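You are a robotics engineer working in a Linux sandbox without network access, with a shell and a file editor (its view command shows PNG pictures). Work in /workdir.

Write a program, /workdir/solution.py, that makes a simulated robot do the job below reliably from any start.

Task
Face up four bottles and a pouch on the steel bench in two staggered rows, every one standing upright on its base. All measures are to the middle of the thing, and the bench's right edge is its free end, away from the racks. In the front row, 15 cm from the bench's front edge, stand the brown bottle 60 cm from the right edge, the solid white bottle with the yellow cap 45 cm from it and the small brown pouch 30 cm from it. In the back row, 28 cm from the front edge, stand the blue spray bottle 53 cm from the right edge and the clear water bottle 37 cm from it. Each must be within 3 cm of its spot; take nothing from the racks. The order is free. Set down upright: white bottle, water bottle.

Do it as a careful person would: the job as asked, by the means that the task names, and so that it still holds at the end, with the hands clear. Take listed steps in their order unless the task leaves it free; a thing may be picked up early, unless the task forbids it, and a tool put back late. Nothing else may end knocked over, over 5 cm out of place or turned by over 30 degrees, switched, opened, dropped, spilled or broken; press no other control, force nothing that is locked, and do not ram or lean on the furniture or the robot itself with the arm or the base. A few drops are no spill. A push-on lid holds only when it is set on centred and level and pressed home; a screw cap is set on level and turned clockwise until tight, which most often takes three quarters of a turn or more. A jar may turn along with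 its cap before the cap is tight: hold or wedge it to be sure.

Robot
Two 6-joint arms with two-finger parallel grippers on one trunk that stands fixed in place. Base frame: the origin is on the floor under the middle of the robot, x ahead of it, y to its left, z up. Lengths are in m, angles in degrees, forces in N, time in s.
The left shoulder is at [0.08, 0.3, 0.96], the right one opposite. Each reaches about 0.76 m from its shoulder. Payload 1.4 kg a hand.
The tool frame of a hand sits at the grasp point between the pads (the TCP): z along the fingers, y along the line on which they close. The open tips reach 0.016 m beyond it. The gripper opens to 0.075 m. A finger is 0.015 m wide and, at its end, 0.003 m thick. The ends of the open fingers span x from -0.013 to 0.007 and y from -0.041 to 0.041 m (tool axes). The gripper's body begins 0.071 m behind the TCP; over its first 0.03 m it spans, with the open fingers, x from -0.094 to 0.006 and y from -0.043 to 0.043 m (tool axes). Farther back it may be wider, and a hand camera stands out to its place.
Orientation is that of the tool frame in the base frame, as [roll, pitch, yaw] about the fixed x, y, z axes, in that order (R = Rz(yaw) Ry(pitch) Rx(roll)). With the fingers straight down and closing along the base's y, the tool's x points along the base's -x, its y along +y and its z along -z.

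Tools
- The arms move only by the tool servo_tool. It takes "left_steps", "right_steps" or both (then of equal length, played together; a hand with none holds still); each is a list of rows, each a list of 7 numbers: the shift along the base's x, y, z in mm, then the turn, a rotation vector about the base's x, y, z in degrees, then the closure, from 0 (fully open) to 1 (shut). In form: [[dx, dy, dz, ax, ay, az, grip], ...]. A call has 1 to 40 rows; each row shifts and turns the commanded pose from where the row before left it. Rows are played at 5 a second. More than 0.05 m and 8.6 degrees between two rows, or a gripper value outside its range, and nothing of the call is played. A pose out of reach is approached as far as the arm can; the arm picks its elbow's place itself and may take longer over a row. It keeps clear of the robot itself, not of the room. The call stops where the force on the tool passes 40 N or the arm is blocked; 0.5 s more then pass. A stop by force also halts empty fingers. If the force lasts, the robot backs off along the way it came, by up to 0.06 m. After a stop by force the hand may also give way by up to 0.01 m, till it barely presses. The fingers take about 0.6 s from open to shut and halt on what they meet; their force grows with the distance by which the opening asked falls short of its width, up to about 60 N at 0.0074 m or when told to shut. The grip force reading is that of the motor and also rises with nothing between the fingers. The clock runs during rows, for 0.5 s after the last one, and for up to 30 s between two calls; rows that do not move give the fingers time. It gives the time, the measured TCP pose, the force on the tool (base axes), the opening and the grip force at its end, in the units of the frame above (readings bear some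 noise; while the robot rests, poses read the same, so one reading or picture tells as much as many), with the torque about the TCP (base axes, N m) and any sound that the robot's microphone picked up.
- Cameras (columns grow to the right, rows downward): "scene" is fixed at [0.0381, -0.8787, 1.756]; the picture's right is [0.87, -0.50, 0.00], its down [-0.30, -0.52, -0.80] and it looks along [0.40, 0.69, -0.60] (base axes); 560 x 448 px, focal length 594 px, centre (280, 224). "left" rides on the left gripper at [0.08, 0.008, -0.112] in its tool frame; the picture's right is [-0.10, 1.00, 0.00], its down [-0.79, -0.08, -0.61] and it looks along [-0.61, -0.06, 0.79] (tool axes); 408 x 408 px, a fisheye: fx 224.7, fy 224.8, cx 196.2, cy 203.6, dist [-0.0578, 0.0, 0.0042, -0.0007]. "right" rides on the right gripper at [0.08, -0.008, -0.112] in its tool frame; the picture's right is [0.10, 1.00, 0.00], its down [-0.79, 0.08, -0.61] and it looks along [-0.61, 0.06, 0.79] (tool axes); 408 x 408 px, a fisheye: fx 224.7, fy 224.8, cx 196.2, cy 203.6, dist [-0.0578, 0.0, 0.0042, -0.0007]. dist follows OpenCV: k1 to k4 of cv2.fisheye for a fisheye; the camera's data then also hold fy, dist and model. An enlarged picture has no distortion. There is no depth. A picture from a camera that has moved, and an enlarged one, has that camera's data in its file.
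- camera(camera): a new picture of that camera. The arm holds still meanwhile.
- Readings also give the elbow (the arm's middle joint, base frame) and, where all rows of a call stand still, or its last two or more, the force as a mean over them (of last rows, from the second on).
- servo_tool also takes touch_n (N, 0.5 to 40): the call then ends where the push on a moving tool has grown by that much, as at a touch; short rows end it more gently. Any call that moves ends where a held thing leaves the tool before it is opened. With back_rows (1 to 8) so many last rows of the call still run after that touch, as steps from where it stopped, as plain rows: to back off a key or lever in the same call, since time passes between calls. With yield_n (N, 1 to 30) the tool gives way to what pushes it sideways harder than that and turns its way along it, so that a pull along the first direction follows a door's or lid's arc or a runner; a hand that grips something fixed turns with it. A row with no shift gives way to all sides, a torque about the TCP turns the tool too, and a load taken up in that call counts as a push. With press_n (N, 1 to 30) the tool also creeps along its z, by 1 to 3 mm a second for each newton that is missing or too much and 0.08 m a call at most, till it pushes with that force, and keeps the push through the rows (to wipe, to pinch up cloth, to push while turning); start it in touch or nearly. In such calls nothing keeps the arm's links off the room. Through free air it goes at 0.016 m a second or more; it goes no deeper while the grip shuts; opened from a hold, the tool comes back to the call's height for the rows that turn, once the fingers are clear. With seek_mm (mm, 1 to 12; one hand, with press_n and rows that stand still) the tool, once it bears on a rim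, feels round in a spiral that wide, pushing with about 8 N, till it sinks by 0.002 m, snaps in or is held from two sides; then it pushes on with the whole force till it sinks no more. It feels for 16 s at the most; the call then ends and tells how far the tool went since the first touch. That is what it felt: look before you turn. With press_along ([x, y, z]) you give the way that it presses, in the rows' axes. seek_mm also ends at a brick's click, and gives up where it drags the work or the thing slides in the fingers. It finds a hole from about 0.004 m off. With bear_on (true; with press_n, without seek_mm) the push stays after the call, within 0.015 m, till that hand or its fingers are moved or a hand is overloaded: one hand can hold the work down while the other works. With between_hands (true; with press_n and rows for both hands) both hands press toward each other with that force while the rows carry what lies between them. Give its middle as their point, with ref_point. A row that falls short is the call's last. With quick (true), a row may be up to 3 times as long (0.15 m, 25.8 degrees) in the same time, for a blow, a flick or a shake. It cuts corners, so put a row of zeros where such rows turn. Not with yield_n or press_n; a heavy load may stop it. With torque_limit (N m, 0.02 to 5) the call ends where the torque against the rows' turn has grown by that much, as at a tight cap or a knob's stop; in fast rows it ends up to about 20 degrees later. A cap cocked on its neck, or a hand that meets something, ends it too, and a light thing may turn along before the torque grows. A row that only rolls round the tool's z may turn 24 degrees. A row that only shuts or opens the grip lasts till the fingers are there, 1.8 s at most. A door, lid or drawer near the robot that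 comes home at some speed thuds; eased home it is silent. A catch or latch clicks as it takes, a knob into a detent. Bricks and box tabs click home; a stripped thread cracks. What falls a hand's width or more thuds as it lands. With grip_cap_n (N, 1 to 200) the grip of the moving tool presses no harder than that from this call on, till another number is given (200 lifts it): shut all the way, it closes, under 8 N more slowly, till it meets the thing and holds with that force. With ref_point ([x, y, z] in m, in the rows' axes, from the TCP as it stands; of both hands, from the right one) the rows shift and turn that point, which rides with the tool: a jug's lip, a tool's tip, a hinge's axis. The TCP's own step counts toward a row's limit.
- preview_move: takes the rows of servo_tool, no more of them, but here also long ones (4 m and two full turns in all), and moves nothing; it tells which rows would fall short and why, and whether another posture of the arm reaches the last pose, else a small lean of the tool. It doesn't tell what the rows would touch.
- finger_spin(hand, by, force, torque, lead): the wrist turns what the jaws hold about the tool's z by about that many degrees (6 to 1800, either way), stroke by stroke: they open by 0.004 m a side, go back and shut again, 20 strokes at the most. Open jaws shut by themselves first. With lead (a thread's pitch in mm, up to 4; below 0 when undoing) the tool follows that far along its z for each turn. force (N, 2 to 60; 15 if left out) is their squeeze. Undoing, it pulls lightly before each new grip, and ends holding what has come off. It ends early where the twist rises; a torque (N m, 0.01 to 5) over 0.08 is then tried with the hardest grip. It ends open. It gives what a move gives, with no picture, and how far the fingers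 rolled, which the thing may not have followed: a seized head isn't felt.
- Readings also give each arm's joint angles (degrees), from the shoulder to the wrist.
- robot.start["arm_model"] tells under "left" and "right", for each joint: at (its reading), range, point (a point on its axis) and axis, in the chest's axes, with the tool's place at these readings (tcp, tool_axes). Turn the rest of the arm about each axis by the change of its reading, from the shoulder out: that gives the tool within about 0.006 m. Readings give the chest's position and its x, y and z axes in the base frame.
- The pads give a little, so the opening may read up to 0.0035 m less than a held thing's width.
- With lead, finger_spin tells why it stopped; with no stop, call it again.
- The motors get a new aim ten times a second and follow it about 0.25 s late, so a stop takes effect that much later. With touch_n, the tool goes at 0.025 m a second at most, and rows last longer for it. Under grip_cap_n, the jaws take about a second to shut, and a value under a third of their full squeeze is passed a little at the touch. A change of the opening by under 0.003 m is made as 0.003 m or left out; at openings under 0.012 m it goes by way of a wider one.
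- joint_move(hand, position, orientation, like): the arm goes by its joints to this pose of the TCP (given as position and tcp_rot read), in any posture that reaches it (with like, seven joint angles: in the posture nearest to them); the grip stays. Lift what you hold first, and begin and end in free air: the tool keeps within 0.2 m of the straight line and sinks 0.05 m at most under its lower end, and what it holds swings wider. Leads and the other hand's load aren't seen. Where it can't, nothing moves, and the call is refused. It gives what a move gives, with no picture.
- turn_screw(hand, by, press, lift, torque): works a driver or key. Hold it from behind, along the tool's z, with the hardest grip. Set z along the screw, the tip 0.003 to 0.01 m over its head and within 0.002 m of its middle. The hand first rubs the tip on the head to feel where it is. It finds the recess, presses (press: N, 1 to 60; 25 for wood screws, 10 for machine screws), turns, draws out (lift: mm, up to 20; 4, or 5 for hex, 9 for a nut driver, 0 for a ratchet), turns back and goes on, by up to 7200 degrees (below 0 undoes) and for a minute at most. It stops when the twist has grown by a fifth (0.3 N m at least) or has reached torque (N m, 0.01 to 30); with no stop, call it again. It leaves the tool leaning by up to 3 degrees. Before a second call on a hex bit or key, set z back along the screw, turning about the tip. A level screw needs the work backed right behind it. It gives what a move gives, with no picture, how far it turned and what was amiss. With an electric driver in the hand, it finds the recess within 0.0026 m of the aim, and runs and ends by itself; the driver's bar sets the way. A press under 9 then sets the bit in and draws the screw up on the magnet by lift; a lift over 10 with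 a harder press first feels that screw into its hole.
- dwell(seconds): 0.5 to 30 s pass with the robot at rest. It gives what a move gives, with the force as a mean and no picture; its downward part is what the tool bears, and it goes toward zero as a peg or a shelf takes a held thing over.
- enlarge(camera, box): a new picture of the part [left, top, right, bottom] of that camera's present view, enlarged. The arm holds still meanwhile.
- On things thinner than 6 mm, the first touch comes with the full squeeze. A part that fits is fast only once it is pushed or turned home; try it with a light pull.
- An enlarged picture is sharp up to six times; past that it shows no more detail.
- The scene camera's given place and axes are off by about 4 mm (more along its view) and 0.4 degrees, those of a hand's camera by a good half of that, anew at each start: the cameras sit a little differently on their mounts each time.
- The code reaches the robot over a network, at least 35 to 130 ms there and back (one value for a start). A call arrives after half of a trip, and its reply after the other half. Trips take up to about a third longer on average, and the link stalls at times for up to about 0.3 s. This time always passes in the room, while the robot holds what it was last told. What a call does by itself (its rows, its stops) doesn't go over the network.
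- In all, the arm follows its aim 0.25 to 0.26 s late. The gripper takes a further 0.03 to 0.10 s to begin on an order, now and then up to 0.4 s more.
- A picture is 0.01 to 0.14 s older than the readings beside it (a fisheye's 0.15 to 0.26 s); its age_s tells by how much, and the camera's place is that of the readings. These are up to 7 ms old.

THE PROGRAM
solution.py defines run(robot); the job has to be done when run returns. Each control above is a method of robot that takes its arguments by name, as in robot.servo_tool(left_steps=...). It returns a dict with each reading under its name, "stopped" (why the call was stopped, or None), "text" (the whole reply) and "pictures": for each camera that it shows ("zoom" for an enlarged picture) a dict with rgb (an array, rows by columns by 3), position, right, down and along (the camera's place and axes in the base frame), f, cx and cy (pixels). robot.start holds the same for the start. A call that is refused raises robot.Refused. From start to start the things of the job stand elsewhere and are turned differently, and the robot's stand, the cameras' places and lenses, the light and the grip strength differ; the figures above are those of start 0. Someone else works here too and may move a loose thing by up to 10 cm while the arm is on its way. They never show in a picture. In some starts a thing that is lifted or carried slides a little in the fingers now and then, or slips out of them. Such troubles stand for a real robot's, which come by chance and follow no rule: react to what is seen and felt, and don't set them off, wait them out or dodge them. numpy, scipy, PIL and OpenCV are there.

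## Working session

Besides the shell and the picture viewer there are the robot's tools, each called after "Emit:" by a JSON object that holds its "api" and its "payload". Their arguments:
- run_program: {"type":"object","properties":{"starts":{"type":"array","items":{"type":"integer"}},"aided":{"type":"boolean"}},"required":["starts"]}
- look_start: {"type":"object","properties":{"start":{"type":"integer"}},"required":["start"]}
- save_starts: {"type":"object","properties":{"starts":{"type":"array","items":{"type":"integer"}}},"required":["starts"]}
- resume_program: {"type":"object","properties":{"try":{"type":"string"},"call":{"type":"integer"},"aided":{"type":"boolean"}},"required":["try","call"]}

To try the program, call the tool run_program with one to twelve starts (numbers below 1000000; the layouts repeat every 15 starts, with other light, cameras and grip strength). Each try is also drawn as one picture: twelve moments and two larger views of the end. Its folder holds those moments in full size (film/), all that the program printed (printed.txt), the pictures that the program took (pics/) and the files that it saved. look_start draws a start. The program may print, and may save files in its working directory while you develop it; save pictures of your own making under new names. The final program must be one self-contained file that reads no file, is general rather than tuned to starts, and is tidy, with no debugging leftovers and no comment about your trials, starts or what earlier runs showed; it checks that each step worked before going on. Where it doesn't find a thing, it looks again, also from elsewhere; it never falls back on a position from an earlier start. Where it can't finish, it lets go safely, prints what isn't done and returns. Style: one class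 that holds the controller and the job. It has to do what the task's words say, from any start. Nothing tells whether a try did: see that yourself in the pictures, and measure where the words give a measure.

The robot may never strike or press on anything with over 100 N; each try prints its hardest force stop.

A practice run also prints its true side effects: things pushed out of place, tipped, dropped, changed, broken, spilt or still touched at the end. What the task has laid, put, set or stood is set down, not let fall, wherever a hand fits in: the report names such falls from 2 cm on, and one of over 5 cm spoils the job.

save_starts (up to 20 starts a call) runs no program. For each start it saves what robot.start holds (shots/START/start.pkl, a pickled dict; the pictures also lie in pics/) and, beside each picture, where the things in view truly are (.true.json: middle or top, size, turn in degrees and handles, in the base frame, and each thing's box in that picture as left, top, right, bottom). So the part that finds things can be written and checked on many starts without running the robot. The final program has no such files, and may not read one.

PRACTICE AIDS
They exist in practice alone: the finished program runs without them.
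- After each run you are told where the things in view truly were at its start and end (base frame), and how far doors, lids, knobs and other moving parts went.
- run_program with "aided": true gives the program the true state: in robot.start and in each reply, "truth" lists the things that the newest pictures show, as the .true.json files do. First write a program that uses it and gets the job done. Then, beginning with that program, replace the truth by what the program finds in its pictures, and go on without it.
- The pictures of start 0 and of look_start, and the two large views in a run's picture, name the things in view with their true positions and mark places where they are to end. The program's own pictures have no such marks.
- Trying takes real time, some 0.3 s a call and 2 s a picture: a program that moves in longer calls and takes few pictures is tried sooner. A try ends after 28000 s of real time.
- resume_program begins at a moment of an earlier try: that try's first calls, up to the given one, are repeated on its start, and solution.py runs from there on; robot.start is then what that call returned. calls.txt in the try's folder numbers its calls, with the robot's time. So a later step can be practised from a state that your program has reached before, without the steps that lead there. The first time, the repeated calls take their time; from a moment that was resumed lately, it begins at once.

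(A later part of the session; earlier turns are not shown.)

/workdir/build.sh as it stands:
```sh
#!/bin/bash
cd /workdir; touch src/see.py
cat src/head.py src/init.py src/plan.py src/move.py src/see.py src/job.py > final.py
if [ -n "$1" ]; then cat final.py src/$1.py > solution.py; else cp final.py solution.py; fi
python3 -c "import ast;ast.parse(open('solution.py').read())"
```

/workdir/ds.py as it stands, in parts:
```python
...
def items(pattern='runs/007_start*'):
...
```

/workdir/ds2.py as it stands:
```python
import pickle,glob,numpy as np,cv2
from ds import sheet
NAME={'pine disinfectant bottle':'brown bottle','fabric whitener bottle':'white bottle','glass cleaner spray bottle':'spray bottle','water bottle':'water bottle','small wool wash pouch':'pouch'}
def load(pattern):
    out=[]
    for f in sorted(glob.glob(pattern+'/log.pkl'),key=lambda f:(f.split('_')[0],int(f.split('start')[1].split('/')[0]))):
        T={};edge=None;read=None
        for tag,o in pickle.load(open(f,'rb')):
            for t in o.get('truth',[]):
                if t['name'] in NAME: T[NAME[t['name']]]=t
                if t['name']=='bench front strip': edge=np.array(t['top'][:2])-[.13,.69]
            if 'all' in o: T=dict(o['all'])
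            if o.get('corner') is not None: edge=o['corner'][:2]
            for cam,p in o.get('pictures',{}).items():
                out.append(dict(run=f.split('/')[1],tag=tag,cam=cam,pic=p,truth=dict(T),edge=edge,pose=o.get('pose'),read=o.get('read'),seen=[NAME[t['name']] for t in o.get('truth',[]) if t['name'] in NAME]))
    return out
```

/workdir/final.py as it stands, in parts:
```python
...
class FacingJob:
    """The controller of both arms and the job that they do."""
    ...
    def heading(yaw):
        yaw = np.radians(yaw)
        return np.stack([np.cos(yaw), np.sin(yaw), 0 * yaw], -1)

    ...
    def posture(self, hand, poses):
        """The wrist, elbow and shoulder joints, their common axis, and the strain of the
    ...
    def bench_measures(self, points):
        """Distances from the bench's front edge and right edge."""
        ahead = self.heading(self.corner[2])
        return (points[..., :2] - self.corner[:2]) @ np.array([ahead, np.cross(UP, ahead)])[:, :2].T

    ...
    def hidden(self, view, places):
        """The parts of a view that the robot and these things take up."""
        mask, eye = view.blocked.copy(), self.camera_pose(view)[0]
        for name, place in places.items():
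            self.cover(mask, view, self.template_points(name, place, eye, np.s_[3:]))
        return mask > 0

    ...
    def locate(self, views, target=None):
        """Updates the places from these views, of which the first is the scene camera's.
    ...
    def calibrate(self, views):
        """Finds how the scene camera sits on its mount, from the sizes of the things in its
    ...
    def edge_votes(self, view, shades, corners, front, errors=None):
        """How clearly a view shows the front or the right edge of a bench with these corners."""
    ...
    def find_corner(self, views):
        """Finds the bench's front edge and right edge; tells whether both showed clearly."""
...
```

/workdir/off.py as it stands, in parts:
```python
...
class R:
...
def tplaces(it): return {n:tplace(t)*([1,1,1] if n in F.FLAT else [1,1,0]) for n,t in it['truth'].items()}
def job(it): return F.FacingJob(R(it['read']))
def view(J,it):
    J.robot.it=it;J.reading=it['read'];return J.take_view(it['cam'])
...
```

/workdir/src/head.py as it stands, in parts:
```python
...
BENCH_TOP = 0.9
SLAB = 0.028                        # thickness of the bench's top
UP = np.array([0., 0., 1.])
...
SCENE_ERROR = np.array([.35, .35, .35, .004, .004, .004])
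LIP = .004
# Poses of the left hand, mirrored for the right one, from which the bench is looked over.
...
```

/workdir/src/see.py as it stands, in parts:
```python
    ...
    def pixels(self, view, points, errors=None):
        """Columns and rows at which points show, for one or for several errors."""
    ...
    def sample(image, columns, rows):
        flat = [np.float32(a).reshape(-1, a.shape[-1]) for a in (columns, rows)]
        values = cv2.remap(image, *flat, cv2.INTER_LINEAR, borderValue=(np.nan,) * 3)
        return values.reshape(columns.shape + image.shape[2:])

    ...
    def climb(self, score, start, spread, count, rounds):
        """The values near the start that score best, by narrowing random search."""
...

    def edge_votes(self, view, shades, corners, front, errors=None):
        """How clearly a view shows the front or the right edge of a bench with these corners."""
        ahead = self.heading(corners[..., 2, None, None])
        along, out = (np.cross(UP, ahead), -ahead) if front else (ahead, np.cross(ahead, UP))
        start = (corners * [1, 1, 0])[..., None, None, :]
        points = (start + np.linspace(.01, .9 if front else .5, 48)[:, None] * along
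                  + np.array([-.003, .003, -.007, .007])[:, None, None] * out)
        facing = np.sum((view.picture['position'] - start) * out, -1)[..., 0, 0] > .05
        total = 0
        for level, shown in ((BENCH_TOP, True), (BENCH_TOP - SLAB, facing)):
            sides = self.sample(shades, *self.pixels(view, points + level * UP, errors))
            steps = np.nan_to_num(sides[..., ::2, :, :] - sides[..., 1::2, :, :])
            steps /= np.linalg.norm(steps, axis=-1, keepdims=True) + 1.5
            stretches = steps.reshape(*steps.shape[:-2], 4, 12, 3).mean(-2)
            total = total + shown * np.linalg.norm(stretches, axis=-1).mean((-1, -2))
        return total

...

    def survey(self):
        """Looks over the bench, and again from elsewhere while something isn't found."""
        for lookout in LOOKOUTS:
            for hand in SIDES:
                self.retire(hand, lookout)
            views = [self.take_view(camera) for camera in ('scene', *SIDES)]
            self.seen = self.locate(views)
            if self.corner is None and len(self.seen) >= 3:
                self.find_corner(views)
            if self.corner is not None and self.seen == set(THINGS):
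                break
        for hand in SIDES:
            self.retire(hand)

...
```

Emit:
{"api": "run_program", "payload": {"starts": [1,9,37,38,22,32,41,13], "aided": true}}

```text
start 1: the program ran to its end; ended at 20 s after 22 calls; force stops 0; side effects: none; picture: runs/018_start1/film.png
truly, at the start (base frame, m): pine disinfectant bottle middle [0.639, -0.03, 0.992], turned -90.0 degrees; bench front strip top [0.44, 0.165, 0.9], turned -90.0 degrees; fabric whitener bottle middle [0.639, -0.17, 0.998], turned -90.0 degrees; glass cleaner spray bottle middle [0.608, 0.126, 1.02], turned 0.0 degrees; stock bench top [0.828, 0.165, 0.9], turned -90.0 degrees; water bottle middle [0.637, -0.324, 1.006], turned 162.0 degrees; small wool wash pouch middle [0.499, -0.333, 1.007], turned 0.0 degrees; spray trigger middle [0.575, 0.126, 1.1], turned to -0.0 degrees (shut 0.0, open 20.0); microfibre cloth middle [0.442, 0.663, 0.903], its own corners [[0.331, 0.778, 0.903], [0.326, 0.56, 0.904], [0.546, 0.553, 0.903], [0.551, 0.771, 0.904]], 100% lying open; lid middle [0.637, -0.324, 1.11], turned 162.0 degrees; top bench drawer middle [0.49, 0.557, 0.744], slid to 0.0 (shut 0.0, open 0.4)
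truly, at the end (base frame, m): pine disinfectant bottle middle [0.639, -0.03, 0.992], turned -90.0 degrees; bench front strip top [0.44, 0.165, 0.9], turned -90.0 degrees; fabric whitener bottle middle [0.639, -0.17, 0.998], turned -90.0 degrees; glass cleaner spray bottle middle [0.608, 0.126, 1.02], turned 0.0 degrees; stock bench top [0.828, 0.165, 0.9], turned -90.0 degrees; water bottle middle [0.637, -0.324, 1.006], turned 162.0 degrees; small wool wash pouch middle [0.499, -0.333, 1.007], turned 0.0 degrees; microfibre cloth middle [0.442, 0.663, 0.903], its own corners [[0.331, 0.778, 0.903], [0.326, 0.56, 0.904], [0.546, 0.553, 0.903], [0.551, 0.771, 0.904]], 100% lying open; lid middle [0.637, -0.324, 1.11], turned 162.0 degrees
truly, parts that move: spray trigger turns from 0 (shut) to 20 (open) degrees: -0 at the start, -0 to -0 on the way, -0 at the end; top bench drawer slides from 0 (shut) to 400 (open) mm: 0 at the start, 0 to 0 on the way, 0 at the end

start 9: the program ran to its end; ended at 21 s after 22 calls; force stops 0; side effects: none; picture: runs/018_start9/film.png
truly, at the start (base frame, m): pine disinfectant bottle middle [0.705, -0.046, 0.992], turned -90.0 degrees; bench front strip top [0.49, 0.165, 0.9], turned -90.0 degrees; fabric whitener bottle middle [0.705, -0.186, 0.998], turned -90.0 degrees; glass cleaner spray bottle middle [0.664, 0.134, 1.02], turned 0.0 degrees; stock bench top [0.879, 0.165, 0.9], turned -90.0 degrees; water bottle middle [0.665, -0.349, 1.006], turned 107.0 degrees; small wool wash pouch middle [0.508, -0.35, 1.007], turned 0.0 degrees; top bench drawer middle [0.54, 0.557, 0.744], slid to 0.0 (shut 0.0, open 0.4); right cupboard door middle [0.397, -0.281, 0.499], turned to 0.0 degrees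 (shut 0.0, open 100.0); microfibre cloth middle [0.492, 0.663, 0.903], its own corners [[0.381, 0.778, 0.903], [0.376, 0.56, 0.904], [0.596, 0.553, 0.903], [0.601, 0.771, 0.904]], 100% lying open; spray trigger middle [0.631, 0.134, 1.1], turned to -0.0 degrees (shut 0.0, open 20.0); lid middle [0.665, -0.349, 1.11], turned 107.0 degrees; left cupboard door middle [0.397, 0.111, 0.499], turned to 0.0 degrees (shut 0.0, open 100.0)
truly, at the end (base frame, m): pine disinfectant bottle middle [0.705, -0.046, 0.992], turned -90.0 degrees; bench front strip top [0.49, 0.165, 0.9], turned -90.0 degrees; fabric whitener bottle middle [0.705, -0.186, 0.998], turned -90.0 degrees; glass cleaner spray bottle middle [0.664, 0.134, 1.02], turned 0.0 degrees; stock bench top [0.879, 0.165, 0.9], turned -90.0 degrees; water bottle middle [0.665, -0.349, 1.006], turned 107.0 degrees; small wool wash pouch middle [0.508, -0.35, 1.007], turned 0.0 degrees; microfibre cloth middle [0.492, 0.663, 0.903], its own corners [[0.381, 0.778, 0.903], [0.376, 0.56, 0.904], [0.596, 0.553, 0.903], [0.601, 0.771, 0.904]], 100% lying open; lid middle [0.665, -0.349, 1.11], turned 107.0 degrees
truly, parts that move: top bench drawer slides from 0 (shut) to 400 (open) mm: 0 at the start, 0 to 0 on the way, 0 at the end; right cupboard door turns from 0 (shut) to 100 (open) degrees: 0 at the start, 0 to 0 on the way, 0 at the end; spray trigger turns from 0 (shut) to 20 (open) degrees: -0 at the start, -0 to -0 on the way, -0 at the end; left cupboard door turns from 0 (shut) to 100 (open) degrees: 0 at the start, 0 to 0 on the way, 0 at the end

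start 37: the program ran to its end; ended at 21 s after 22 calls; force stops 0; side effects: none; picture: runs/018_start37/film.png
truly, at the start (base frame, m): pine disinfectant bottle middle [0.655, 0.052, 0.992], turned -90.0 degrees; bench front strip top [0.44, 0.265, 0.9], turned -90.0 degrees; fabric whitener bottle middle [0.655, -0.088, 0.998], turned -90.0 degrees; glass cleaner spray bottle middle [0.605, 0.252, 1.02], turned 0.0 degrees; stock bench top [0.828, 0.265, 0.9], turned -90.0 degrees; water bottle middle [0.634, -0.227, 1.006], turned 34.0 degrees; small wool wash pouch middle [0.456, -0.245, 1.007], turned 0.0 degrees; spray trigger middle [0.572, 0.252, 1.1], turned to -0.0 degrees (shut 0.0, open 20.0); cream cap middle [0.655, 0.052, 1.079], turned -90.0 degrees
truly, at the end (base frame, m): pine disinfectant bottle middle [0.655, 0.052, 0.992], turned -90.0 degrees; bench front strip top [0.44, 0.265, 0.9], turned -90.0 degrees; fabric whitener bottle middle [0.655, -0.088, 0.998], turned -90.0 degrees; glass cleaner spray bottle middle [0.605, 0.252, 1.02], turned 0.0 degrees; stock bench top [0.828, 0.265, 0.9], turned -90.0 degrees; water bottle middle [0.634, -0.227, 1.006], turned 34.0 degrees; small wool wash pouch middle [0.456, -0.245, 1.007], turned 0.0 degrees; spray trigger middle [0.572, 0.252, 1.1], turned to -0.0 degrees (shut 0.0, open 20.0); microfibre cloth middle [0.442, 0.763, 0.903], its own corners [[0.331, 0.878, 0.903], [0.326, 0.66, 0.904], [0.546, 0.653, 0.903], [0.551, 0.871, 0.904]], 100% lying open; lid middle [0.634, -0.227, 1.11], turned 34.0 degrees
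truly, parts that move: spray trigger turns from 0 (shut) to 20 (open) degrees: -0 at the start, -0 to -0 on the way, -0 at the end

start 38: the program ran to its end; ended at 22 s after 22 calls; force stops 0; side effects: none; picture: runs/018_start38/film.png
truly, at the start (base frame, m): pine disinfectant bottle middle [0.655, 0.089, 0.992], turned -90.0 degrees; bench front strip top [0.44, 0.265, 0.9], turned -90.0 degrees; fabric whitener bottle middle [0.655, -0.051, 0.998], turned -90.0 degrees; glass cleaner spray bottle middle [0.615, 0.225, 1.02], turned 0.0 degrees; water bottle middle [0.625, -0.221, 1.006], turned 67.0 degrees; small wool wash pouch middle [0.469, -0.224, 1.007], turned 0.0 degrees; spray trigger middle [0.582, 0.225, 1.1], turned to -0.0 degrees (shut 0.0, open 20.0); cream cap middle [0.655, 0.089, 1.079], turned -90.0 degrees
truly, at the end (base frame, m): pine disinfectant bottle middle [0.655, 0.089, 0.992], turned -90.0 degrees; bench front strip top [0.44, 0.265, 0.9], turned -90.0 degrees; fabric whitener bottle middle [0.655, -0.051, 0.998], turned -90.0 degrees; glass cleaner spray bottle middle [0.615, 0.225, 1.02], turned 0.0 degrees; stock bench top [0.828, 0.265, 0.9], turned -90.0 degrees; water bottle middle [0.625, -0.221, 1.006], turned 67.0 degrees; small wool wash pouch middle [0.469, -0.224, 1.007], turned 0.0 degrees; spray trigger middle [0.582, 0.225, 1.1], turned to -0.0 degrees (shut 0.0, open 20.0); microfibre cloth middle [0.442, 0.763, 0.903], its own corners [[0.331, 0.878, 0.903], [0.326, 0.66, 0.904], [0.546, 0.653, 0.903], [0.551, 0.871, 0.904]], 100% lying open; lid middle [0.625, -0.221, 1.11], turned 67.0 degrees
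truly, parts that move: spray trigger turns from 0 (shut) to 20 (open) degrees: -0 at the start, -0 to -0 on the way, -0 at the end

start 22: the program ran to its end; ended at 21 s after 22 calls; force stops 0; side effects: none; picture: runs/018_start22/film.png
truly, at the start (base frame, m): pine disinfectant bottle middle [0.655, 0.052, 0.992], turned -90.0 degrees; bench front strip top [0.44, 0.265, 0.9], turned -90.0 degrees; fabric whitener bottle middle [0.655, -0.088, 0.998], turned -90.0 degrees; glass cleaner spray bottle middle [0.605, 0.252, 1.02], turned 0.0 degrees; stock bench top [0.828, 0.265, 0.9], turned -90.0 degrees; water bottle middle [0.634, -0.227, 1.006], turned 34.0 degrees; small wool wash pouch middle [0.456, -0.245, 1.007], turned 0.0 degrees; spray trigger middle [0.572, 0.252, 1.1], turned to -0.0 degrees (shut 0.0, open 20.0); cream cap middle [0.655, 0.052, 1.079], turned -90.0 degrees
truly, at the end (base frame, m): pine disinfectant bottle middle [0.655, 0.052, 0.992], turned -90.0 degrees; bench front strip top [0.44, 0.265, 0.9], turned -90.0 degrees; fabric whitener bottle middle [0.655, -0.088, 0.998], turned -90.0 degrees; glass cleaner spray bottle middle [0.605, 0.252, 1.02], turned 0.0 degrees; stock bench top [0.828, 0.265, 0.9], turned -90.0 degrees; water bottle middle [0.634, -0.227, 1.006], turned 34.0 degrees; small wool wash pouch middle [0.456, -0.245, 1.007], turned 0.0 degrees; spray trigger middle [0.572, 0.252, 1.1], turned to -0.0 degrees (shut 0.0, open 20.0); microfibre cloth middle [0.442, 0.763, 0.903], its own corners [[0.331, 0.878, 0.903], [0.326, 0.66, 0.904], [0.546, 0.653, 0.903], [0.551, 0.871, 0.904]], 100% lying open; lid middle [0.634, -0.227, 1.11], turned 34.0 degrees
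truly, parts that move: spray trigger turns from 0 (shut) to 20 (open) degrees: -0 at the start, -0 to -0 on the way, -0 at the end

start 32: the program ran to its end; ended at 21 s after 22 calls; force stops 0; side effects: none; picture: runs/018_start32/film.png
truly, at the start (base frame, m): pine disinfectant bottle middle [0.705, 0.137, 0.992], turned -90.0 degrees; bench front strip top [0.49, 0.315, 0.9], turned -90.0 degrees; fabric whitener bottle middle [0.705, -0.003, 0.998], turned -90.0 degrees; glass cleaner spray bottle middle [0.663, 0.263, 1.02], turned 0.0 degrees; stock bench top [0.879, 0.315, 0.9], turned -90.0 degrees; water bottle middle [0.68, -0.178, 1.006], turned -75.0 degrees; small wool wash pouch middle [0.506, -0.17, 1.007], turned 0.0 degrees; spray trigger middle [0.63, 0.263, 1.1], turned to -0.0 degrees (shut 0.0, open 20.0); left cupboard door middle [0.397, 0.261, 0.499], turned to 0.0 degrees (shut 0.0, open 100.0); right cupboard door middle [0.397, -0.131, 0.499], turned to 0.0 degrees (shut 0.0, open 100.0)
truly, at the end (base frame, m): pine disinfectant bottle middle [0.705, 0.137, 0.992], turned -90.0 degrees; bench front strip top [0.49, 0.315, 0.9], turned -90.0 degrees; fabric whitener bottle middle [0.705, -0.003, 0.998], turned -90.0 degrees; glass cleaner spray bottle middle [0.663, 0.263, 1.02], turned 0.0 degrees; stock bench top [0.879, 0.315, 0.9], turned -90.0 degrees; water bottle middle [0.68, -0.178, 1.006], turned -75.0 degrees; small wool wash pouch middle [0.506, -0.17, 1.007], turned 0.0 degrees; spray trigger middle [0.63, 0.263, 1.1], turned to -0.0 degrees (shut 0.0, open 20.0)
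truly, parts that move: spray trigger turns from 0 (shut) to 20 (open) degrees: -0 at the start, -0 to -0 on the way, -0 at the end; left cupboard door turns from 0 (shut) to 100 (open) degrees: 0 at the start, 0 to 0 on the way, 0 at the end; right cupboard door turns from 0 (shut) to 100 (open) degrees: 0 at the start, 0 to 0 on the way, 0 at the end

start 41: the program ran to its end; ended at 21 s after 22 calls; force stops 0; side effects: none; picture: runs/018_start41/film.png
truly, at the start (base frame, m): pine disinfectant bottle middle [0.687, 0.02, 0.992], turned -90.0 degrees; bench front strip top [0.49, 0.215, 0.9], turned -90.0 degrees; fabric whitener bottle middle [0.687, -0.12, 0.998], turned -90.0 degrees; glass cleaner spray bottle middle [0.655, 0.199, 1.02], turned 0.0 degrees; water bottle middle [0.68, -0.267, 1.006], turned 57.0 degrees; small wool wash pouch middle [0.553, -0.272, 1.007], turned 0.0 degrees; spray trigger middle [0.622, 0.199, 1.1], turned to -0.0 degrees (shut 0.0, open 20.0); right cupboard door middle [0.397, -0.231, 0.499], turned to 0.0 degrees (shut 0.0, open 100.0); top bench drawer middle [0.54, 0.607, 0.744], slid to 0.0 (shut 0.0, open 0.4); left cupboard door middle [0.397, 0.161, 0.499], turned to 0.0 degrees (shut 0.0, open 100.0); lid middle [0.68, -0.267, 1.11], turned 57.0 degrees
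truly, at the end (base frame, m): pine disinfectant bottle middle [0.687, 0.02, 0.992], turned -90.0 degrees; bench front strip top [0.49, 0.215, 0.9], turned -90.0 degrees; fabric whitener bottle middle [0.687, -0.12, 0.998], turned -90.0 degrees; glass cleaner spray bottle middle [0.655, 0.199, 1.02], turned 0.0 degrees; stock bench top [0.879, 0.215, 0.9], turned -90.0 degrees; water bottle middle [0.68, -0.267, 1.006], turned 57.0 degrees; small wool wash pouch middle [0.553, -0.272, 1.007], turned 0.0 degrees; microfibre cloth middle [0.492, 0.713, 0.903], its own corners [[0.381, 0.828, 0.903], [0.376, 0.61, 0.904], [0.596, 0.603, 0.903], [0.601, 0.821, 0.904]], 100% lying open; lid middle [0.68, -0.267, 1.11], turned 57.0 degrees
truly, parts that move: spray trigger turns from 0 (shut) to 20 (open) degrees: -0 at the start, -0 to -0 on the way, -0 at the end; right cupboard door turns from 0 (shut) to 100 (open) degrees: 0 at the start, 0 to 0 on the way, 0 at the end; top bench drawer slides from 0 (shut) to 400 (open) mm: 0 at the start, 0 to 0 on the way, 0 at the end; left cupboard door turns from 0 (shut) to 100 (open) degrees: 0 at the start, 0 to 0 on the way, 0 at the end

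start 13: the program ran to its end; ended at 22 s after 22 calls; force stops 0; side effects: none; picture: runs/018_start13/film.png
truly, at the start (base frame, m): pine disinfectant bottle middle [0.705, 0.106, 0.992], turned -90.0 degrees; bench front strip top [0.49, 0.315, 0.9], turned -90.0 degrees; fabric whitener bottle middle [0.705, -0.034, 0.998], turned -90.0 degrees; glass cleaner spray bottle middle [0.665, 0.266, 1.02], turned 0.0 degrees; stock bench top [0.879, 0.315, 0.9], turned -90.0 degrees; water bottle middle [0.662, -0.191, 1.006], turned -28.0 degrees; small wool wash pouch middle [0.507, -0.203, 1.007], turned 0.0 degrees; spray trigger middle [0.632, 0.266, 1.1], turned to -0.0 degrees (shut 0.0, open 20.0); left cupboard door middle [0.397, 0.261, 0.499], turned to 0.0 degrees (shut 0.0, open 100.0); right cupboard door middle [0.397, -0.131, 0.499], turned to 0.0 degrees (shut 0.0, open 100.0); lid middle [0.662, -0.191, 1.11], turned -29.0 degrees
truly, at the end (base frame, m): pine disinfectant bottle middle [0.705, 0.106, 0.992], turned -90.0 degrees; bench front strip top [0.49, 0.315, 0.9], turned -90.0 degrees; fabric whitener bottle middle [0.705, -0.034, 0.998], turned -90.0 degrees; glass cleaner spray bottle middle [0.665, 0.266, 1.02], turned 0.0 degrees; stock bench top [0.879, 0.315, 0.9], turned -90.0 degrees; water bottle middle [0.662, -0.191, 1.006], turned -28.0 degrees; small wool wash pouch middle [0.507, -0.203, 1.007], turned 0.0 degrees; spray trigger middle [0.632, 0.266, 1.1], turned to -0.0 degrees (shut 0.0, open 20.0)
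truly, parts that move: spray trigger turns from 0 (shut) to 20 (open) degrees: -0 at the start, -0 to -0 on the way, -0 at the end; left cupboard door turns from 0 (shut) to 100 (open) degrees: 0 at the start, 0 to 0 on the way, 0 at the end; right cupboard door turns from 0 (shut) to 100 (open) degrees: 0 at the start, 0 to 0 on the way, 0 at the end
```

```bash
cd /workdir && export OMP_NUM_THREADS=1 OPENBLAS_NUM_THREADS=1 && cat runs/018_start1/log.txt | cut -c1-200; cat > t13.py <<'E'
from off import *
I=load('runs/018_start1')+load('runs/018_start38')
rows=[np.hstack([i['pic']['rgb'][::-1,::-1] for i in I if i['run']==r and i['cam']==c][1:]+[i['pic']['rgb'][::-1,::-1] for i in I if i['run']==r and i['cam']=='left'][1:]) for r in ('018_start1','018_start38') for c in ['right']]
cv2.imwrite('v.png',np.vstack(rows)[...,::-1])
for i in I[:9:3]: print(i['read']['right_position'],i['read']['right_tcp_rot'],i['read']['right_joint angles'] if 'right_joint angles' in i['read'] else [ (k,v) for k,v in i['read'].items() if 'joint' in k and 'right' in k])
E
python3 t13.py
```

```text
  5.8 r  11 left hand out of reach, approached as far as the arm can: row 8 (row 8: joint 4 at its end (1 is at the shoulder); short by 0.016 m and 1.0 degrees)
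  7.0 r  12 left hand out of reach, approached as far as the arm can: row 3 (row 3: joint 4 at its end (1 is at the shoulder); short by 0.015 m and 1.0 degrees)
  8.2 r  14 left hand out of reach, approached as far as the arm can: row 3 (row 3: joint 4 at its end (1 is at the shoulder); short by 0.013 m and 1.0 degrees)
 10.6 r  17 right hand out of reach, approached as far as the arm can: row 8 (row 8: joint 4 at its end (1 is at the shoulder); short by 0.016 m and 1.0 degrees)
 11.7 r  19 right hand out of reach, approached as far as the arm can: row 3 (row 3: joint 4 at its end (1 is at the shoulder); short by 0.015 m and 1.0 degrees)
 12.9 r  21 right hand out of reach, approached as far as the arm can: row 3 (row 3: joint 4 at its end (1 is at the shoulder); short by 0.015 m and 1.0 degrees)
 14.2 r  25 left hand out of reach, approached as far as the arm can: row 3 (row 3: joint 4 at its end (1 is at the shoulder); short by 0.011 m and 2.0 degrees)
 15.4 r  27 left hand out of reach, approached as far as the arm can: row 3 (row 3: joint 4 at its end (1 is at the shoulder); short by 0.022 m and 3.0 degrees)
 16.6 r  28 left hand out of reach, approached as far as the arm can: row 3 (row 3: joint 4 at its end (1 is at the shoulder); short by 0.028 m and 4.0 degrees)
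 17.8 r  30 right hand out of reach, approached as far as the arm can: row 3 (row 3: joint 4 at its end (1 is at the shoulder); short by 0.012 m and 2.0 degrees)
 18.9 r  31 right hand out of reach, approached as far as the arm can: row 3 (row 3: joint 4 at its end (1 is at the shoulder); short by 0.031 m and 5.0 degrees)
 20.1 r  33 right hand out of reach, approached as far as the arm can: row 3 (row 3: joint 4 at its end (1 is at the shoulder); short by 0.027 m and 4.0 degrees)
[0.2499, -0.3, 1.1012] [-179.7, 56.8, -179.8] [0.3, -52.7, 0.0, 120.0, 55.9, 90.5, 0.1]
[0.2793, -0.4496, 1.1912] [179.9, 54.3, -171.3] [-56.2, -10.0, 0.0, 72.1, 87.5, 42.6, -51.4]
[0.2777, -0.4633, 1.1707] [179.9, 55.4, -168.3] [-59.9, -8.7, 0.0, 76.6, 87.6, 38.6, -59.7]
```

View /workdir/v.png

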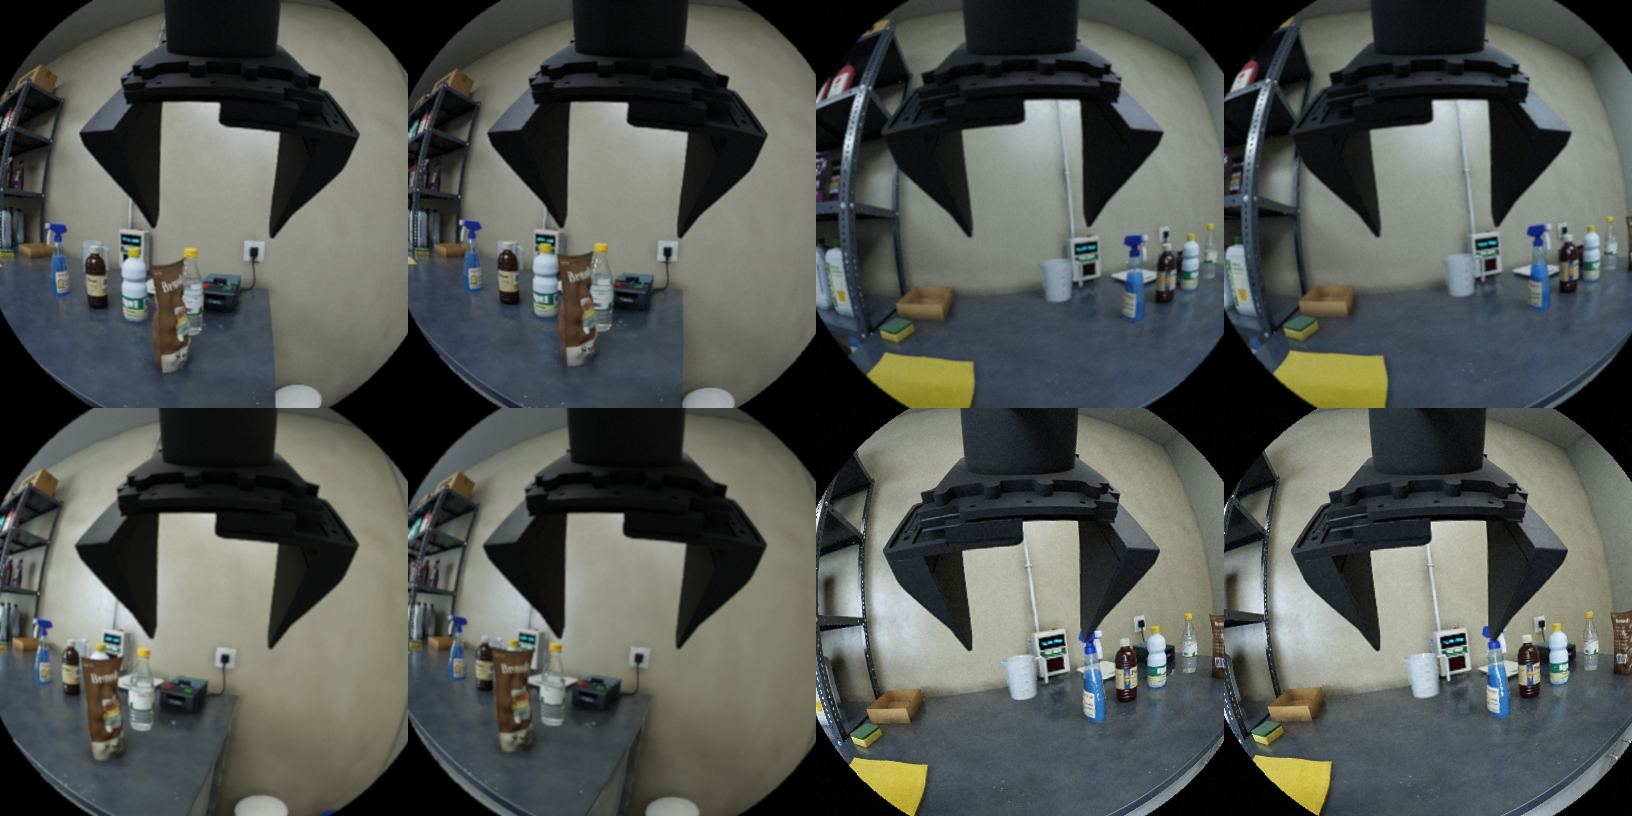

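```bash
cd /workdir && export OMP_NUM_THREADS=1 OPENBLAS_NUM_THREADS=1 && cat > t14.py <<'E'
from off import *
import sys
from multiprocessing import Pool
I=load('runs/018_start*');G={int(I[k]['run'].split('start')[1]):I[k:k+9] for k in range(0,len(I),9)}
for a in sys.argv[2:]: k,v=a.split('=');setattr(F,k,eval(v))
def one(k):
    g=G[k];edge=g[2]['edge']-[.003,.006];J=job(g[0]);V=[view(J,it) for it in g[:3]];P=tplaces(g[2])
    def rel(): return 1000*np.array([J.bench_measures(J.places.get(n,np.full(3,np.nan)))-(P[n][:2]-edge) for n in F.THINGS])
    J.locate(V);J.calibrate(V);J.locate(V);J.find_corner(V);r0=rel();w0=J.edge_worth
    W=[view(J,it) for it in g[3:6]];J.locate(W);J.find_corner(V+W[1:]);r1=rel();w1=J.edge_worth
    J.locate(V+W[1:]);J.find_corner(V+W[1:]);r2=rel()
    f=lambda r:' '.join('%3.0f,%3.0f'%tuple(x) for x in r)
    print('%2d'%k,f(r0),np.round(w0,2),'=>',f(r1),np.round(w1,2),'=>',f(r2),np.round(J.edge_worth[2:],2),J.corner[2].round(1),flush=True)
    return r0,r1,r2
if __name__=='__main__':
    cv2.setNumThreads(1);ks=eval(sys.argv[1]) or sorted(G)
    with Pool(2) as p: O=np.array(p.map(one,ks,1))
    for i in range(3): print('mean',np.nanmean(O[:,i],0).T.round(1).tolist(),'sd',np.nanstd(O[:,i],0).T.round(1).tolist(),'max',np.nanmax(abs(O[:,i])).round(1))
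E
time python3 t14.py 0; python3 - <<'E'
import sys;sys.path.insert(0,'/workdir')
from off import *
G=pickle.load(open('/workdir/first.pkl','rb'));J=job(G[1][0])
for l in [(.28,.42,1.16,0,33),(.28,.45,1.14,0,33),(.28,.46,1.14,0,30),(.26,.45,1.14,5,30),(.29,.45,1.14,0,33),(.27,.44,1.13,0,30)]: print(l,J.posture('left',np.array(l,float))[2])
E
```

```text
 1  -3,  1  -2,  2  -6, -2  -4,  1   0,  2 [0.81 0.58 0.42 0.32] =>  -3,  2  -1,  2  -5, -1  -4,  1   0,  1 [0.81 0.64 0.76 0.6 ] =>  -2,  2  -1,  2  -5,  0  -3,  2   1,  2 [0.85 0.58] -0.3
 9   7, -0   6, -1  -2, -3  10,  3   4, -1 [1.56 1.03 0.46 0.29] =>   7, -1   4, -2  -4, -1  10,  1   2, -3 [2.35 1.74 0.91 0.44] =>   6,  1   4,  1  -3,  1   9,  5   2, -1 [0.91 0.45] 0.4
13   3,  8   2,  6  -1,  4   2, 10   1,  3 [1.72 1.04 0.49 0.27] =>   3,  7   3,  7  -1,  3   3, 11   2,  4 [2.28 1.6  1.12 0.77] =>   1,  8   0,  7  -5,  6   4, 11  -2,  5 [1.13 0.43] 0.8
22  -2,  3  -4,  2 -12,  0   1,  8  -5,  1 [1.15 0.76 0.53 0.29] =>  -1,  3  -2,  2  -9, -1   0,  5  -2,  0 [1.15 0.75 1.1  0.45] =>  -1,  2  -2,  2  -9, -1  -0,  6  -2,  0 [1.07 0.45] -0.1
37  -2,  3  -4,  3 -11, -1  -3,  4  -5,  2 [1.55 1.25 0.45 0.32] =>  -4, -0  -4, -0 -11, -3  -2,  1  -5, -1 [1.54 1.26 1.06 0.48] =>  -2,  0  -2,  0  -8, -3  -2,  2  -2, -0 [1.1  0.47] 0.0
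32   3,  7   2,  5  -4,  2   3, 10   2,  3 [2.24 1.63 1.54 0.37] =>   5,  5   4,  4  -4,  1   5,  8   3,  3 [2.61 2.05 2.14 0.84] =>   5,  6   4,  5  -4,  3   6,  9   3,  3 [2.18 0.83] 0.9
38  -4, -6  -3, -4  -7,  7  -4, -9  -1, -2 [0.56 0.44 0.59 0.23] =>  -4, -4  -2, -2  -6, 10  -5, -5  -0, -1 [0.56 0.5  1.04 0.43] =>  -3, -4  -3, -3  -7,  9  -2, -6  -2, -1 [0.75 0.38] -0.5
41   3, -6   3, -4  -1,  6   4, -7   3, -3 [1.11 0.86 0.52 0.29] =>   5, -8   5, -6   0,  8   7, -9   4, -4 [1.37 1.07 0.81 0.48] =>   5, -1   8,  1   7, 11   3, -3  12,  2 [0.83 0.41] -1.8
mean [[0.6, 0.1, -5.6, 1.1, -0.0], [1.3, 1.1, 1.7, 2.5, 0.5]] sd [[3.6, 3.5, 4.0, 4.4, 3.3], [4.8, 3.6, 3.5, 6.6, 2.2]] max 12.4
mean [[0.9, 0.8, -5.1, 1.6, 0.6], [0.5, 0.5, 1.8, 1.6, -0.0]] sd [[4.1, 3.3, 3.3, 5.1, 2.7], [4.6, 3.6, 4.3, 6.1, 2.5]] max 11.0
mean [[1.1, 1.1, -4.3, 1.7, 1.2], [1.8, 2.0, 3.2, 3.3, 1.3]] sd [[3.3, 3.6, 4.6, 4.0, 4.3], [3.6, 2.7, 4.6, 5.4, 2.0]] max 11.7
(0.28, 0.42, 1.16, 0, 33) 0.011725919323977579
(0.28, 0.45, 1.14, 0, 33) 0.08635023046990209
(0.28, 0.46, 1.14, 0, 30) 0.2132843413977587
(0.26, 0.45, 1.14, 5, 30) 0.14641600339073188
(0.29, 0.45, 1.14, 0, 33) 0.04937339638410469
(0.27, 0.44, 1.13, 0, 30) 0.19730182391821968
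real	1m39.504s
user	2m42.600s
sys	0m8.477s
```

```bash
cd /workdir && export OMP_NUM_THREADS=1 OPENBLAS_NUM_THREADS=1 && cat > mkviews.py <<'E'
from off import *
from multiprocessing import Pool
G=pickle.load(open('first.pkl','rb'))
I=load('runs/018_start*');H={int(I[k]['run'].split('start')[1]):I[k:k+6] for k in range(0,len(I),9)};G.update(H);del I
def one(k):
    g=G[k];J=job(g[0]);V=[view(J,it) for it in g[:3]]
    J.locate(V);J.calibrate(V);J.locate(V)
    if len(g)>3: W=[view(J,it) for it in g[3:6]];J.locate(W);V+=W[1:]
    for v in V: v.likeness=v.tones=None
    return k,(V,J.places,g[2]['edge'],tplaces(g[2]),g[0]['read'])
if __name__=='__main__':
    cv2.setNumThreads(1)
    with Pool(2) as p: pickle.dump(dict(p.map(one,sorted(G),1)),open('views.pkl','wb'))
E
time python3 mkviews.py
cat > t15.py <<'E'
from off import *
import itertools
import matplotlib;matplotlib.use('Agg');import matplotlib.pyplot as plt
D=pickle.load(open('views.pkl','rb'))
fig,ax=plt.subplots(7,8,figsize=(20,13));ax=ax.ravel()
for i,(k,(V,places,edge,P,read)) in enumerate(D.items()):
    J=F.FacingJob(R(read));J.places=places
    clear=[np.where(cv2.dilate(np.uint8(J.hidden(v,places)),np.ones((11,11)))[...,None],np.float32(np.nan),v.shades) for v in V]
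    for j,front in enumerate((True,False)):
        o=np.arange(-.2,.12,.003);g=np.array([*edge,0])+np.outer(o,[1,0,0] if front else [0,1,0])
        T=0
        for v,c in zip(V,clear):
            e=J.edge_votes(v,c,g,front);T=T+e;ax[2*i+j].plot(o,e,lw=.7)
        ax[2*i+j].plot(o,T,'k',lw=1);ax[2*i+j].set_title('%d %s'%(k,'front' if front else 'right'),fontsize=8)
plt.tight_layout();plt.savefig('v.png',dpi=90)
E
python3 t15.py
```

```text
real	2m40.084s
user	4m42.201s
sys	0m16.167s
Traceback (most recent call last):
  File "/workdir/t15.py", line 3, in <module>
    import matplotlib;matplotlib.use('Agg');import matplotlib.pyplot as plt
    ^^^^^^^^^^^^^^^^^
ModuleNotFoundError: No module named 'matplotlib'
```

```bash
cd /workdir && export OMP_NUM_THREADS=1 OPENBLAS_NUM_THREADS=1 && cat > t15.py <<'E'
from off import *
import itertools
D=pickle.load(open('views.pkl','rb'))
W,H=220,150;img=np.full((7*H,8*W,3),255,np.uint8)
def plot(i,o,e,c,th=1): cv2.polylines(img,[np.int32(np.c_[i%8*W+(o+.2)/.32*(W-10),i//8*H+H-5-e*55])],False,c,th,cv2.LINE_AA)
for i,(k,(V,places,edge,P,read)) in enumerate(D.items()):
    J=F.FacingJob(R(read));J.places=places
    clear=[np.where(cv2.dilate(np.uint8(J.hidden(v,places)),np.ones((11,11)))[...,None],np.float32(np.nan),v.shades) for v in V]
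    for j,front in enumerate((True,False)):
        o=np.arange(-.2,.12,.003);g=np.array([*edge,0])+np.outer(o,[1,0,0] if front else [0,1,0])
        T=0;n=2*i+j
        plot(n,np.array([-.2,0,0,0,.12]),np.array([0,0,2.5,0,0]),(200,200,200))
        for v,c in zip(V,clear):
            e=J.edge_votes(v,c,g,front);T=T+e;plot(n,o,e,dict(scene=(0,160,0),left=(255,0,0),right=(0,0,255))[v.camera])
        plot(n,o,T,(0,0,0));cv2.putText(img,'%d %s'%(k,'front' if front else 'right'),(n%8*W+3,n//8*H+14),0,.45,(0,0,0))
cv2.imwrite('v.png',img)
E
python3 t15.py
```

```text
(no output)
```

View /workdir/v.png

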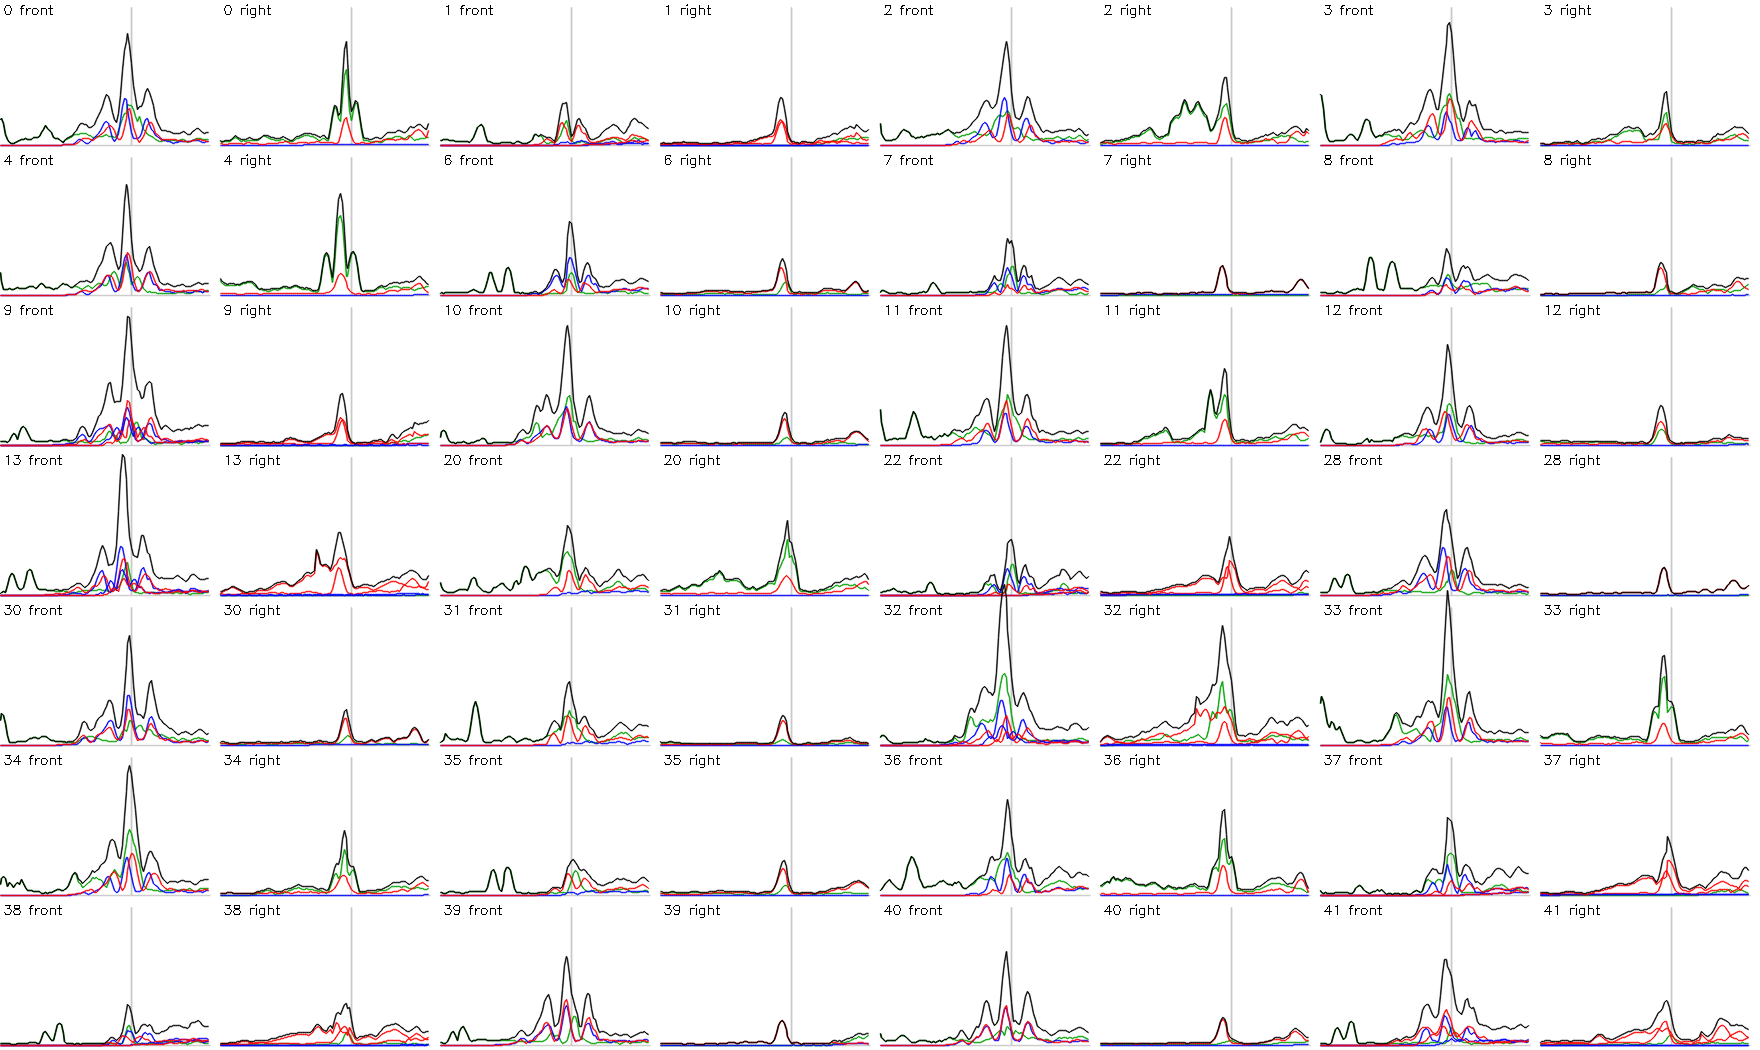

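```bash
cd /workdir && export OMP_NUM_THREADS=1 OPENBLAS_NUM_THREADS=1 && python3 - <<'E'
s=open('src/see.py').read()
a=s.index('    def edge_votes(');b=s.index('    def survey(')
s=s[:a]+'''    def edge_votes(self, view, shades, corners, front):
        """How clearly a view shows the front or the right edge of a bench with these corners."""
        ahead = self.heading(corners[..., 2, None, None])
        along, out = (np.cross(UP, ahead), -ahead) if front else (ahead, np.cross(ahead, UP))
        start = (corners * [1, 1, 0])[..., None, None, :]
        points = (start + np.linspace(.01, .9 if front else .5, 48)[:, None] * along
                  + np.array([-.003, .003, -.007, .007])[:, None, None] * out)
        facing = np.sum((view.picture['position'] - start) * out, -1)[..., 0, 0] > .05
        total = 0
        for level, shown in ((BENCH_TOP, True), (BENCH_TOP - SLAB, facing)):
            sides = self.sample(shades, *self.pixels(view, points + level * UP))
            steps = np.nan_to_num(sides[..., ::2, :, :] - sides[..., 1::2, :, :])
            steps /= np.linalg.norm(steps, axis=-1, keepdims=True) + 1.5
            stretches = steps.reshape(*steps.shape[:-2], 4, 12, 3).mean(-2)
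            clearness = (np.linalg.norm(stretches, axis=-1) - .15).clip(0)
            total = total + shown * clearness.mean((-1, -2))
        return total

    def find_corner(self, views):
        """The corner between the bench's front edge and right edge, and the bench's yaw.
        None unless both edges show clearly."""
        masks = [cv2.dilate(np.uint8(self.hidden(view, self.places)), np.ones((11, 11)))
                 for view in views]
        clear = [np.where(mask[..., None], np.float32(np.nan), view.shades)
                 for view, mask in zip(views, masks)]

        def edge(corners, front):
            return sum(self.edge_votes(*pair, corners, front) for pair in zip(views, clear))

        def first_edge(starts, outward, front):
            grid = starts + np.arange(0, .45, .004)[:, None, None] * outward
            votes = np.array([edge(corners, front) for corners in grid])
            votes[10:] -= .7 * np.maximum.accumulate(votes)[:-10]
            best = grid.reshape(-1, 3)[votes.argmax()]
            self.edge_worth += [votes.max(), votes[abs((grid - best) @ outward) > .018].max()]
            return best

        self.edge_worth = []
        nearest = np.min(list(self.places.values()), 0)[:2] - .02
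        corner = first_edge(np.array([[*nearest, yaw] for yaw in range(-10, 11)]), [-1, 0, 0], True)
        corner = first_edge(corner[None], np.cross(self.heading(corner[2]), UP), False)
        corner = self.climb(lambda corners: edge(corners, True) + edge(corners, False),
                            corner, [.003, .003, .4], 48, 5)
        if min(edge(corner, True), edge(corner, False)) > .2:
            return corner + [*LIP, 0]
        return None

'''+s[b:]
open('src/see.py','w').write(s)
s=open('src/head.py').read();s=s.replace('LIP = .004','LIP = (.005, .007)');open('src/head.py','w').write(s)
E
./build.sh dev
cat > t16.py <<'E'
from off import *
D=pickle.load(open('views.pkl','rb'));O=[]
for k,(V,places,edge,P,read) in D.items():
    J=F.FacingJob(R(read));J.places=places;J.corner=J.find_corner(V)
    r=1000*np.array([J.bench_measures(J.places[n])-(P[n][:2]-edge) for n in F.THINGS]);O.append(r)
    print('%2d'%k,np.round(J.edge_worth,2),' '.join('%3.0f,%3.0f'%tuple(x) for x in r),J.corner[2].round(1))
O=np.array(O);print(O.mean(0).T,O.std(0).T)
E
python3 t16.py
```

```text
 0 [0.95 0.59 1.25 0.24]   6,  8   5,  6  -5,  3   7,  9   2,  3 0.7
 1 [0.47 0.23 0.45 0.11]  -1,  5   1,  5  -4,  2  -2,  4   2,  4 -0.4
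 2 [0.91 0.59 0.68 0.24]   6,  4   3,  3  -3,  1   7,  6   1,  0 0.6
 3 [1.3  0.88 0.59 0.08]   2,  2  -0,  2  -6,  3   4,  2  -2,  1 0.6
 4 [1.02 0.58 1.29 0.5 ]   6, 10   4,  8  -3,  5   8, 14   2,  4 0.3
 6 [0.71 0.38 0.29 0.11]   3,  2   2,  3  -3, 10   3,  2   3,  3 -0.2
 7 [0.66 0.34 0.26 0.17]   1,  6   1,  6  -5,  4   4,  9   1,  5 0.1
 8 [0.48 0.29 0.25 0.17]   0,  9   1,  7  -2,  7   1, 11   1,  5 -0.1
 9 [1.32 0.73 0.57 0.08]   9,  5   7,  4  -1,  3  12,  6   5,  2 0.4
10 [1.23 0.59 0.25 0.12]   3, -1   3,  0  -5,  9   5, -1   2,  1 -0.0
11 [1.1  0.49 0.83 0.51]   6,  4   5,  3  -3,  2   6,  6   5,  1 0.4
12 [1.04 0.51 0.41 0.05]   7, -1   6, -1  -5,  9   8, -1   6, -3 -0.2
13 [1.33 0.7  0.57 0.15]   4, 11   5, 10   1,  7   4, 14   5,  8 0.2
20 [0.79 0.53 0.81 0.12]  -3,  2  -4,  2  -8,  1  -2,  2  -5,  0 0.3
22 [0.71 0.33 0.52 0.17]  -0,  7  -0,  6  -7,  3   1,  9   0,  5 -0.3
28 [0.79 0.5  0.22 0.17]   6,  5   3,  4  -3,  6   9,  6   1,  3 0.5
30 [0.91 0.6  0.25 0.17]   4,  0   4,  1  -4,  7   7,  2   4,  1 -0.1
31 [0.61 0.19 0.28 0.02]   5,  0   6,  1  -3,  6   7,  1   7, -0 -0.2
32 [1.66 0.94 1.33 0.23]   6,  9   6,  8  -2,  5   6, 12   5,  7 0.8
33 [1.67 0.85 1.09 0.2 ]   3,  4   2,  3  -4,  4   4,  6   1,  3 0.1
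34 [1.51 0.96 0.68 0.1 ]   4,  6   3,  4  -4,  4   5,  8   0,  3 0.6
35 [0.34 0.21 0.3  0.12]   3,  5   6,  6   9, 13   0,  3  11,  5 -1.1
36 [0.84 0.64 0.96 0.14]   0,  4  -1,  4  -7,  2   1,  5  -3,  2 0.2
37 [0.9  0.73 0.51 0.17]  -1,  4  -1,  3  -8,  0  -0,  5  -2,  3 0.2
38 [0.24 0.19 0.49 0.11]  -3, -1  -0,  1  -4, 13  -3, -2   2,  3 -1.0
39 [0.94 0.63 0.27 0.04]   9,  4   7,  4   2,  2  11,  7   7,  3 0.0
40 [0.86 0.57 0.22 0.13]   6,  2   5,  3  -3,  8   9,  3   4,  3 -0.2
41 [0.63 0.47 0.34 0.14]   7, -1   7,  1   3, 14   9, -2   7,  3 -0.4
[[ 3.489  3.071 -3.018  4.571  2.545]
 [ 4.093  3.788  5.522  5.271  2.847]] [[3.177 2.923 3.424 3.925 3.361]
 [3.346 2.528 3.773 4.353 2.203]]
```

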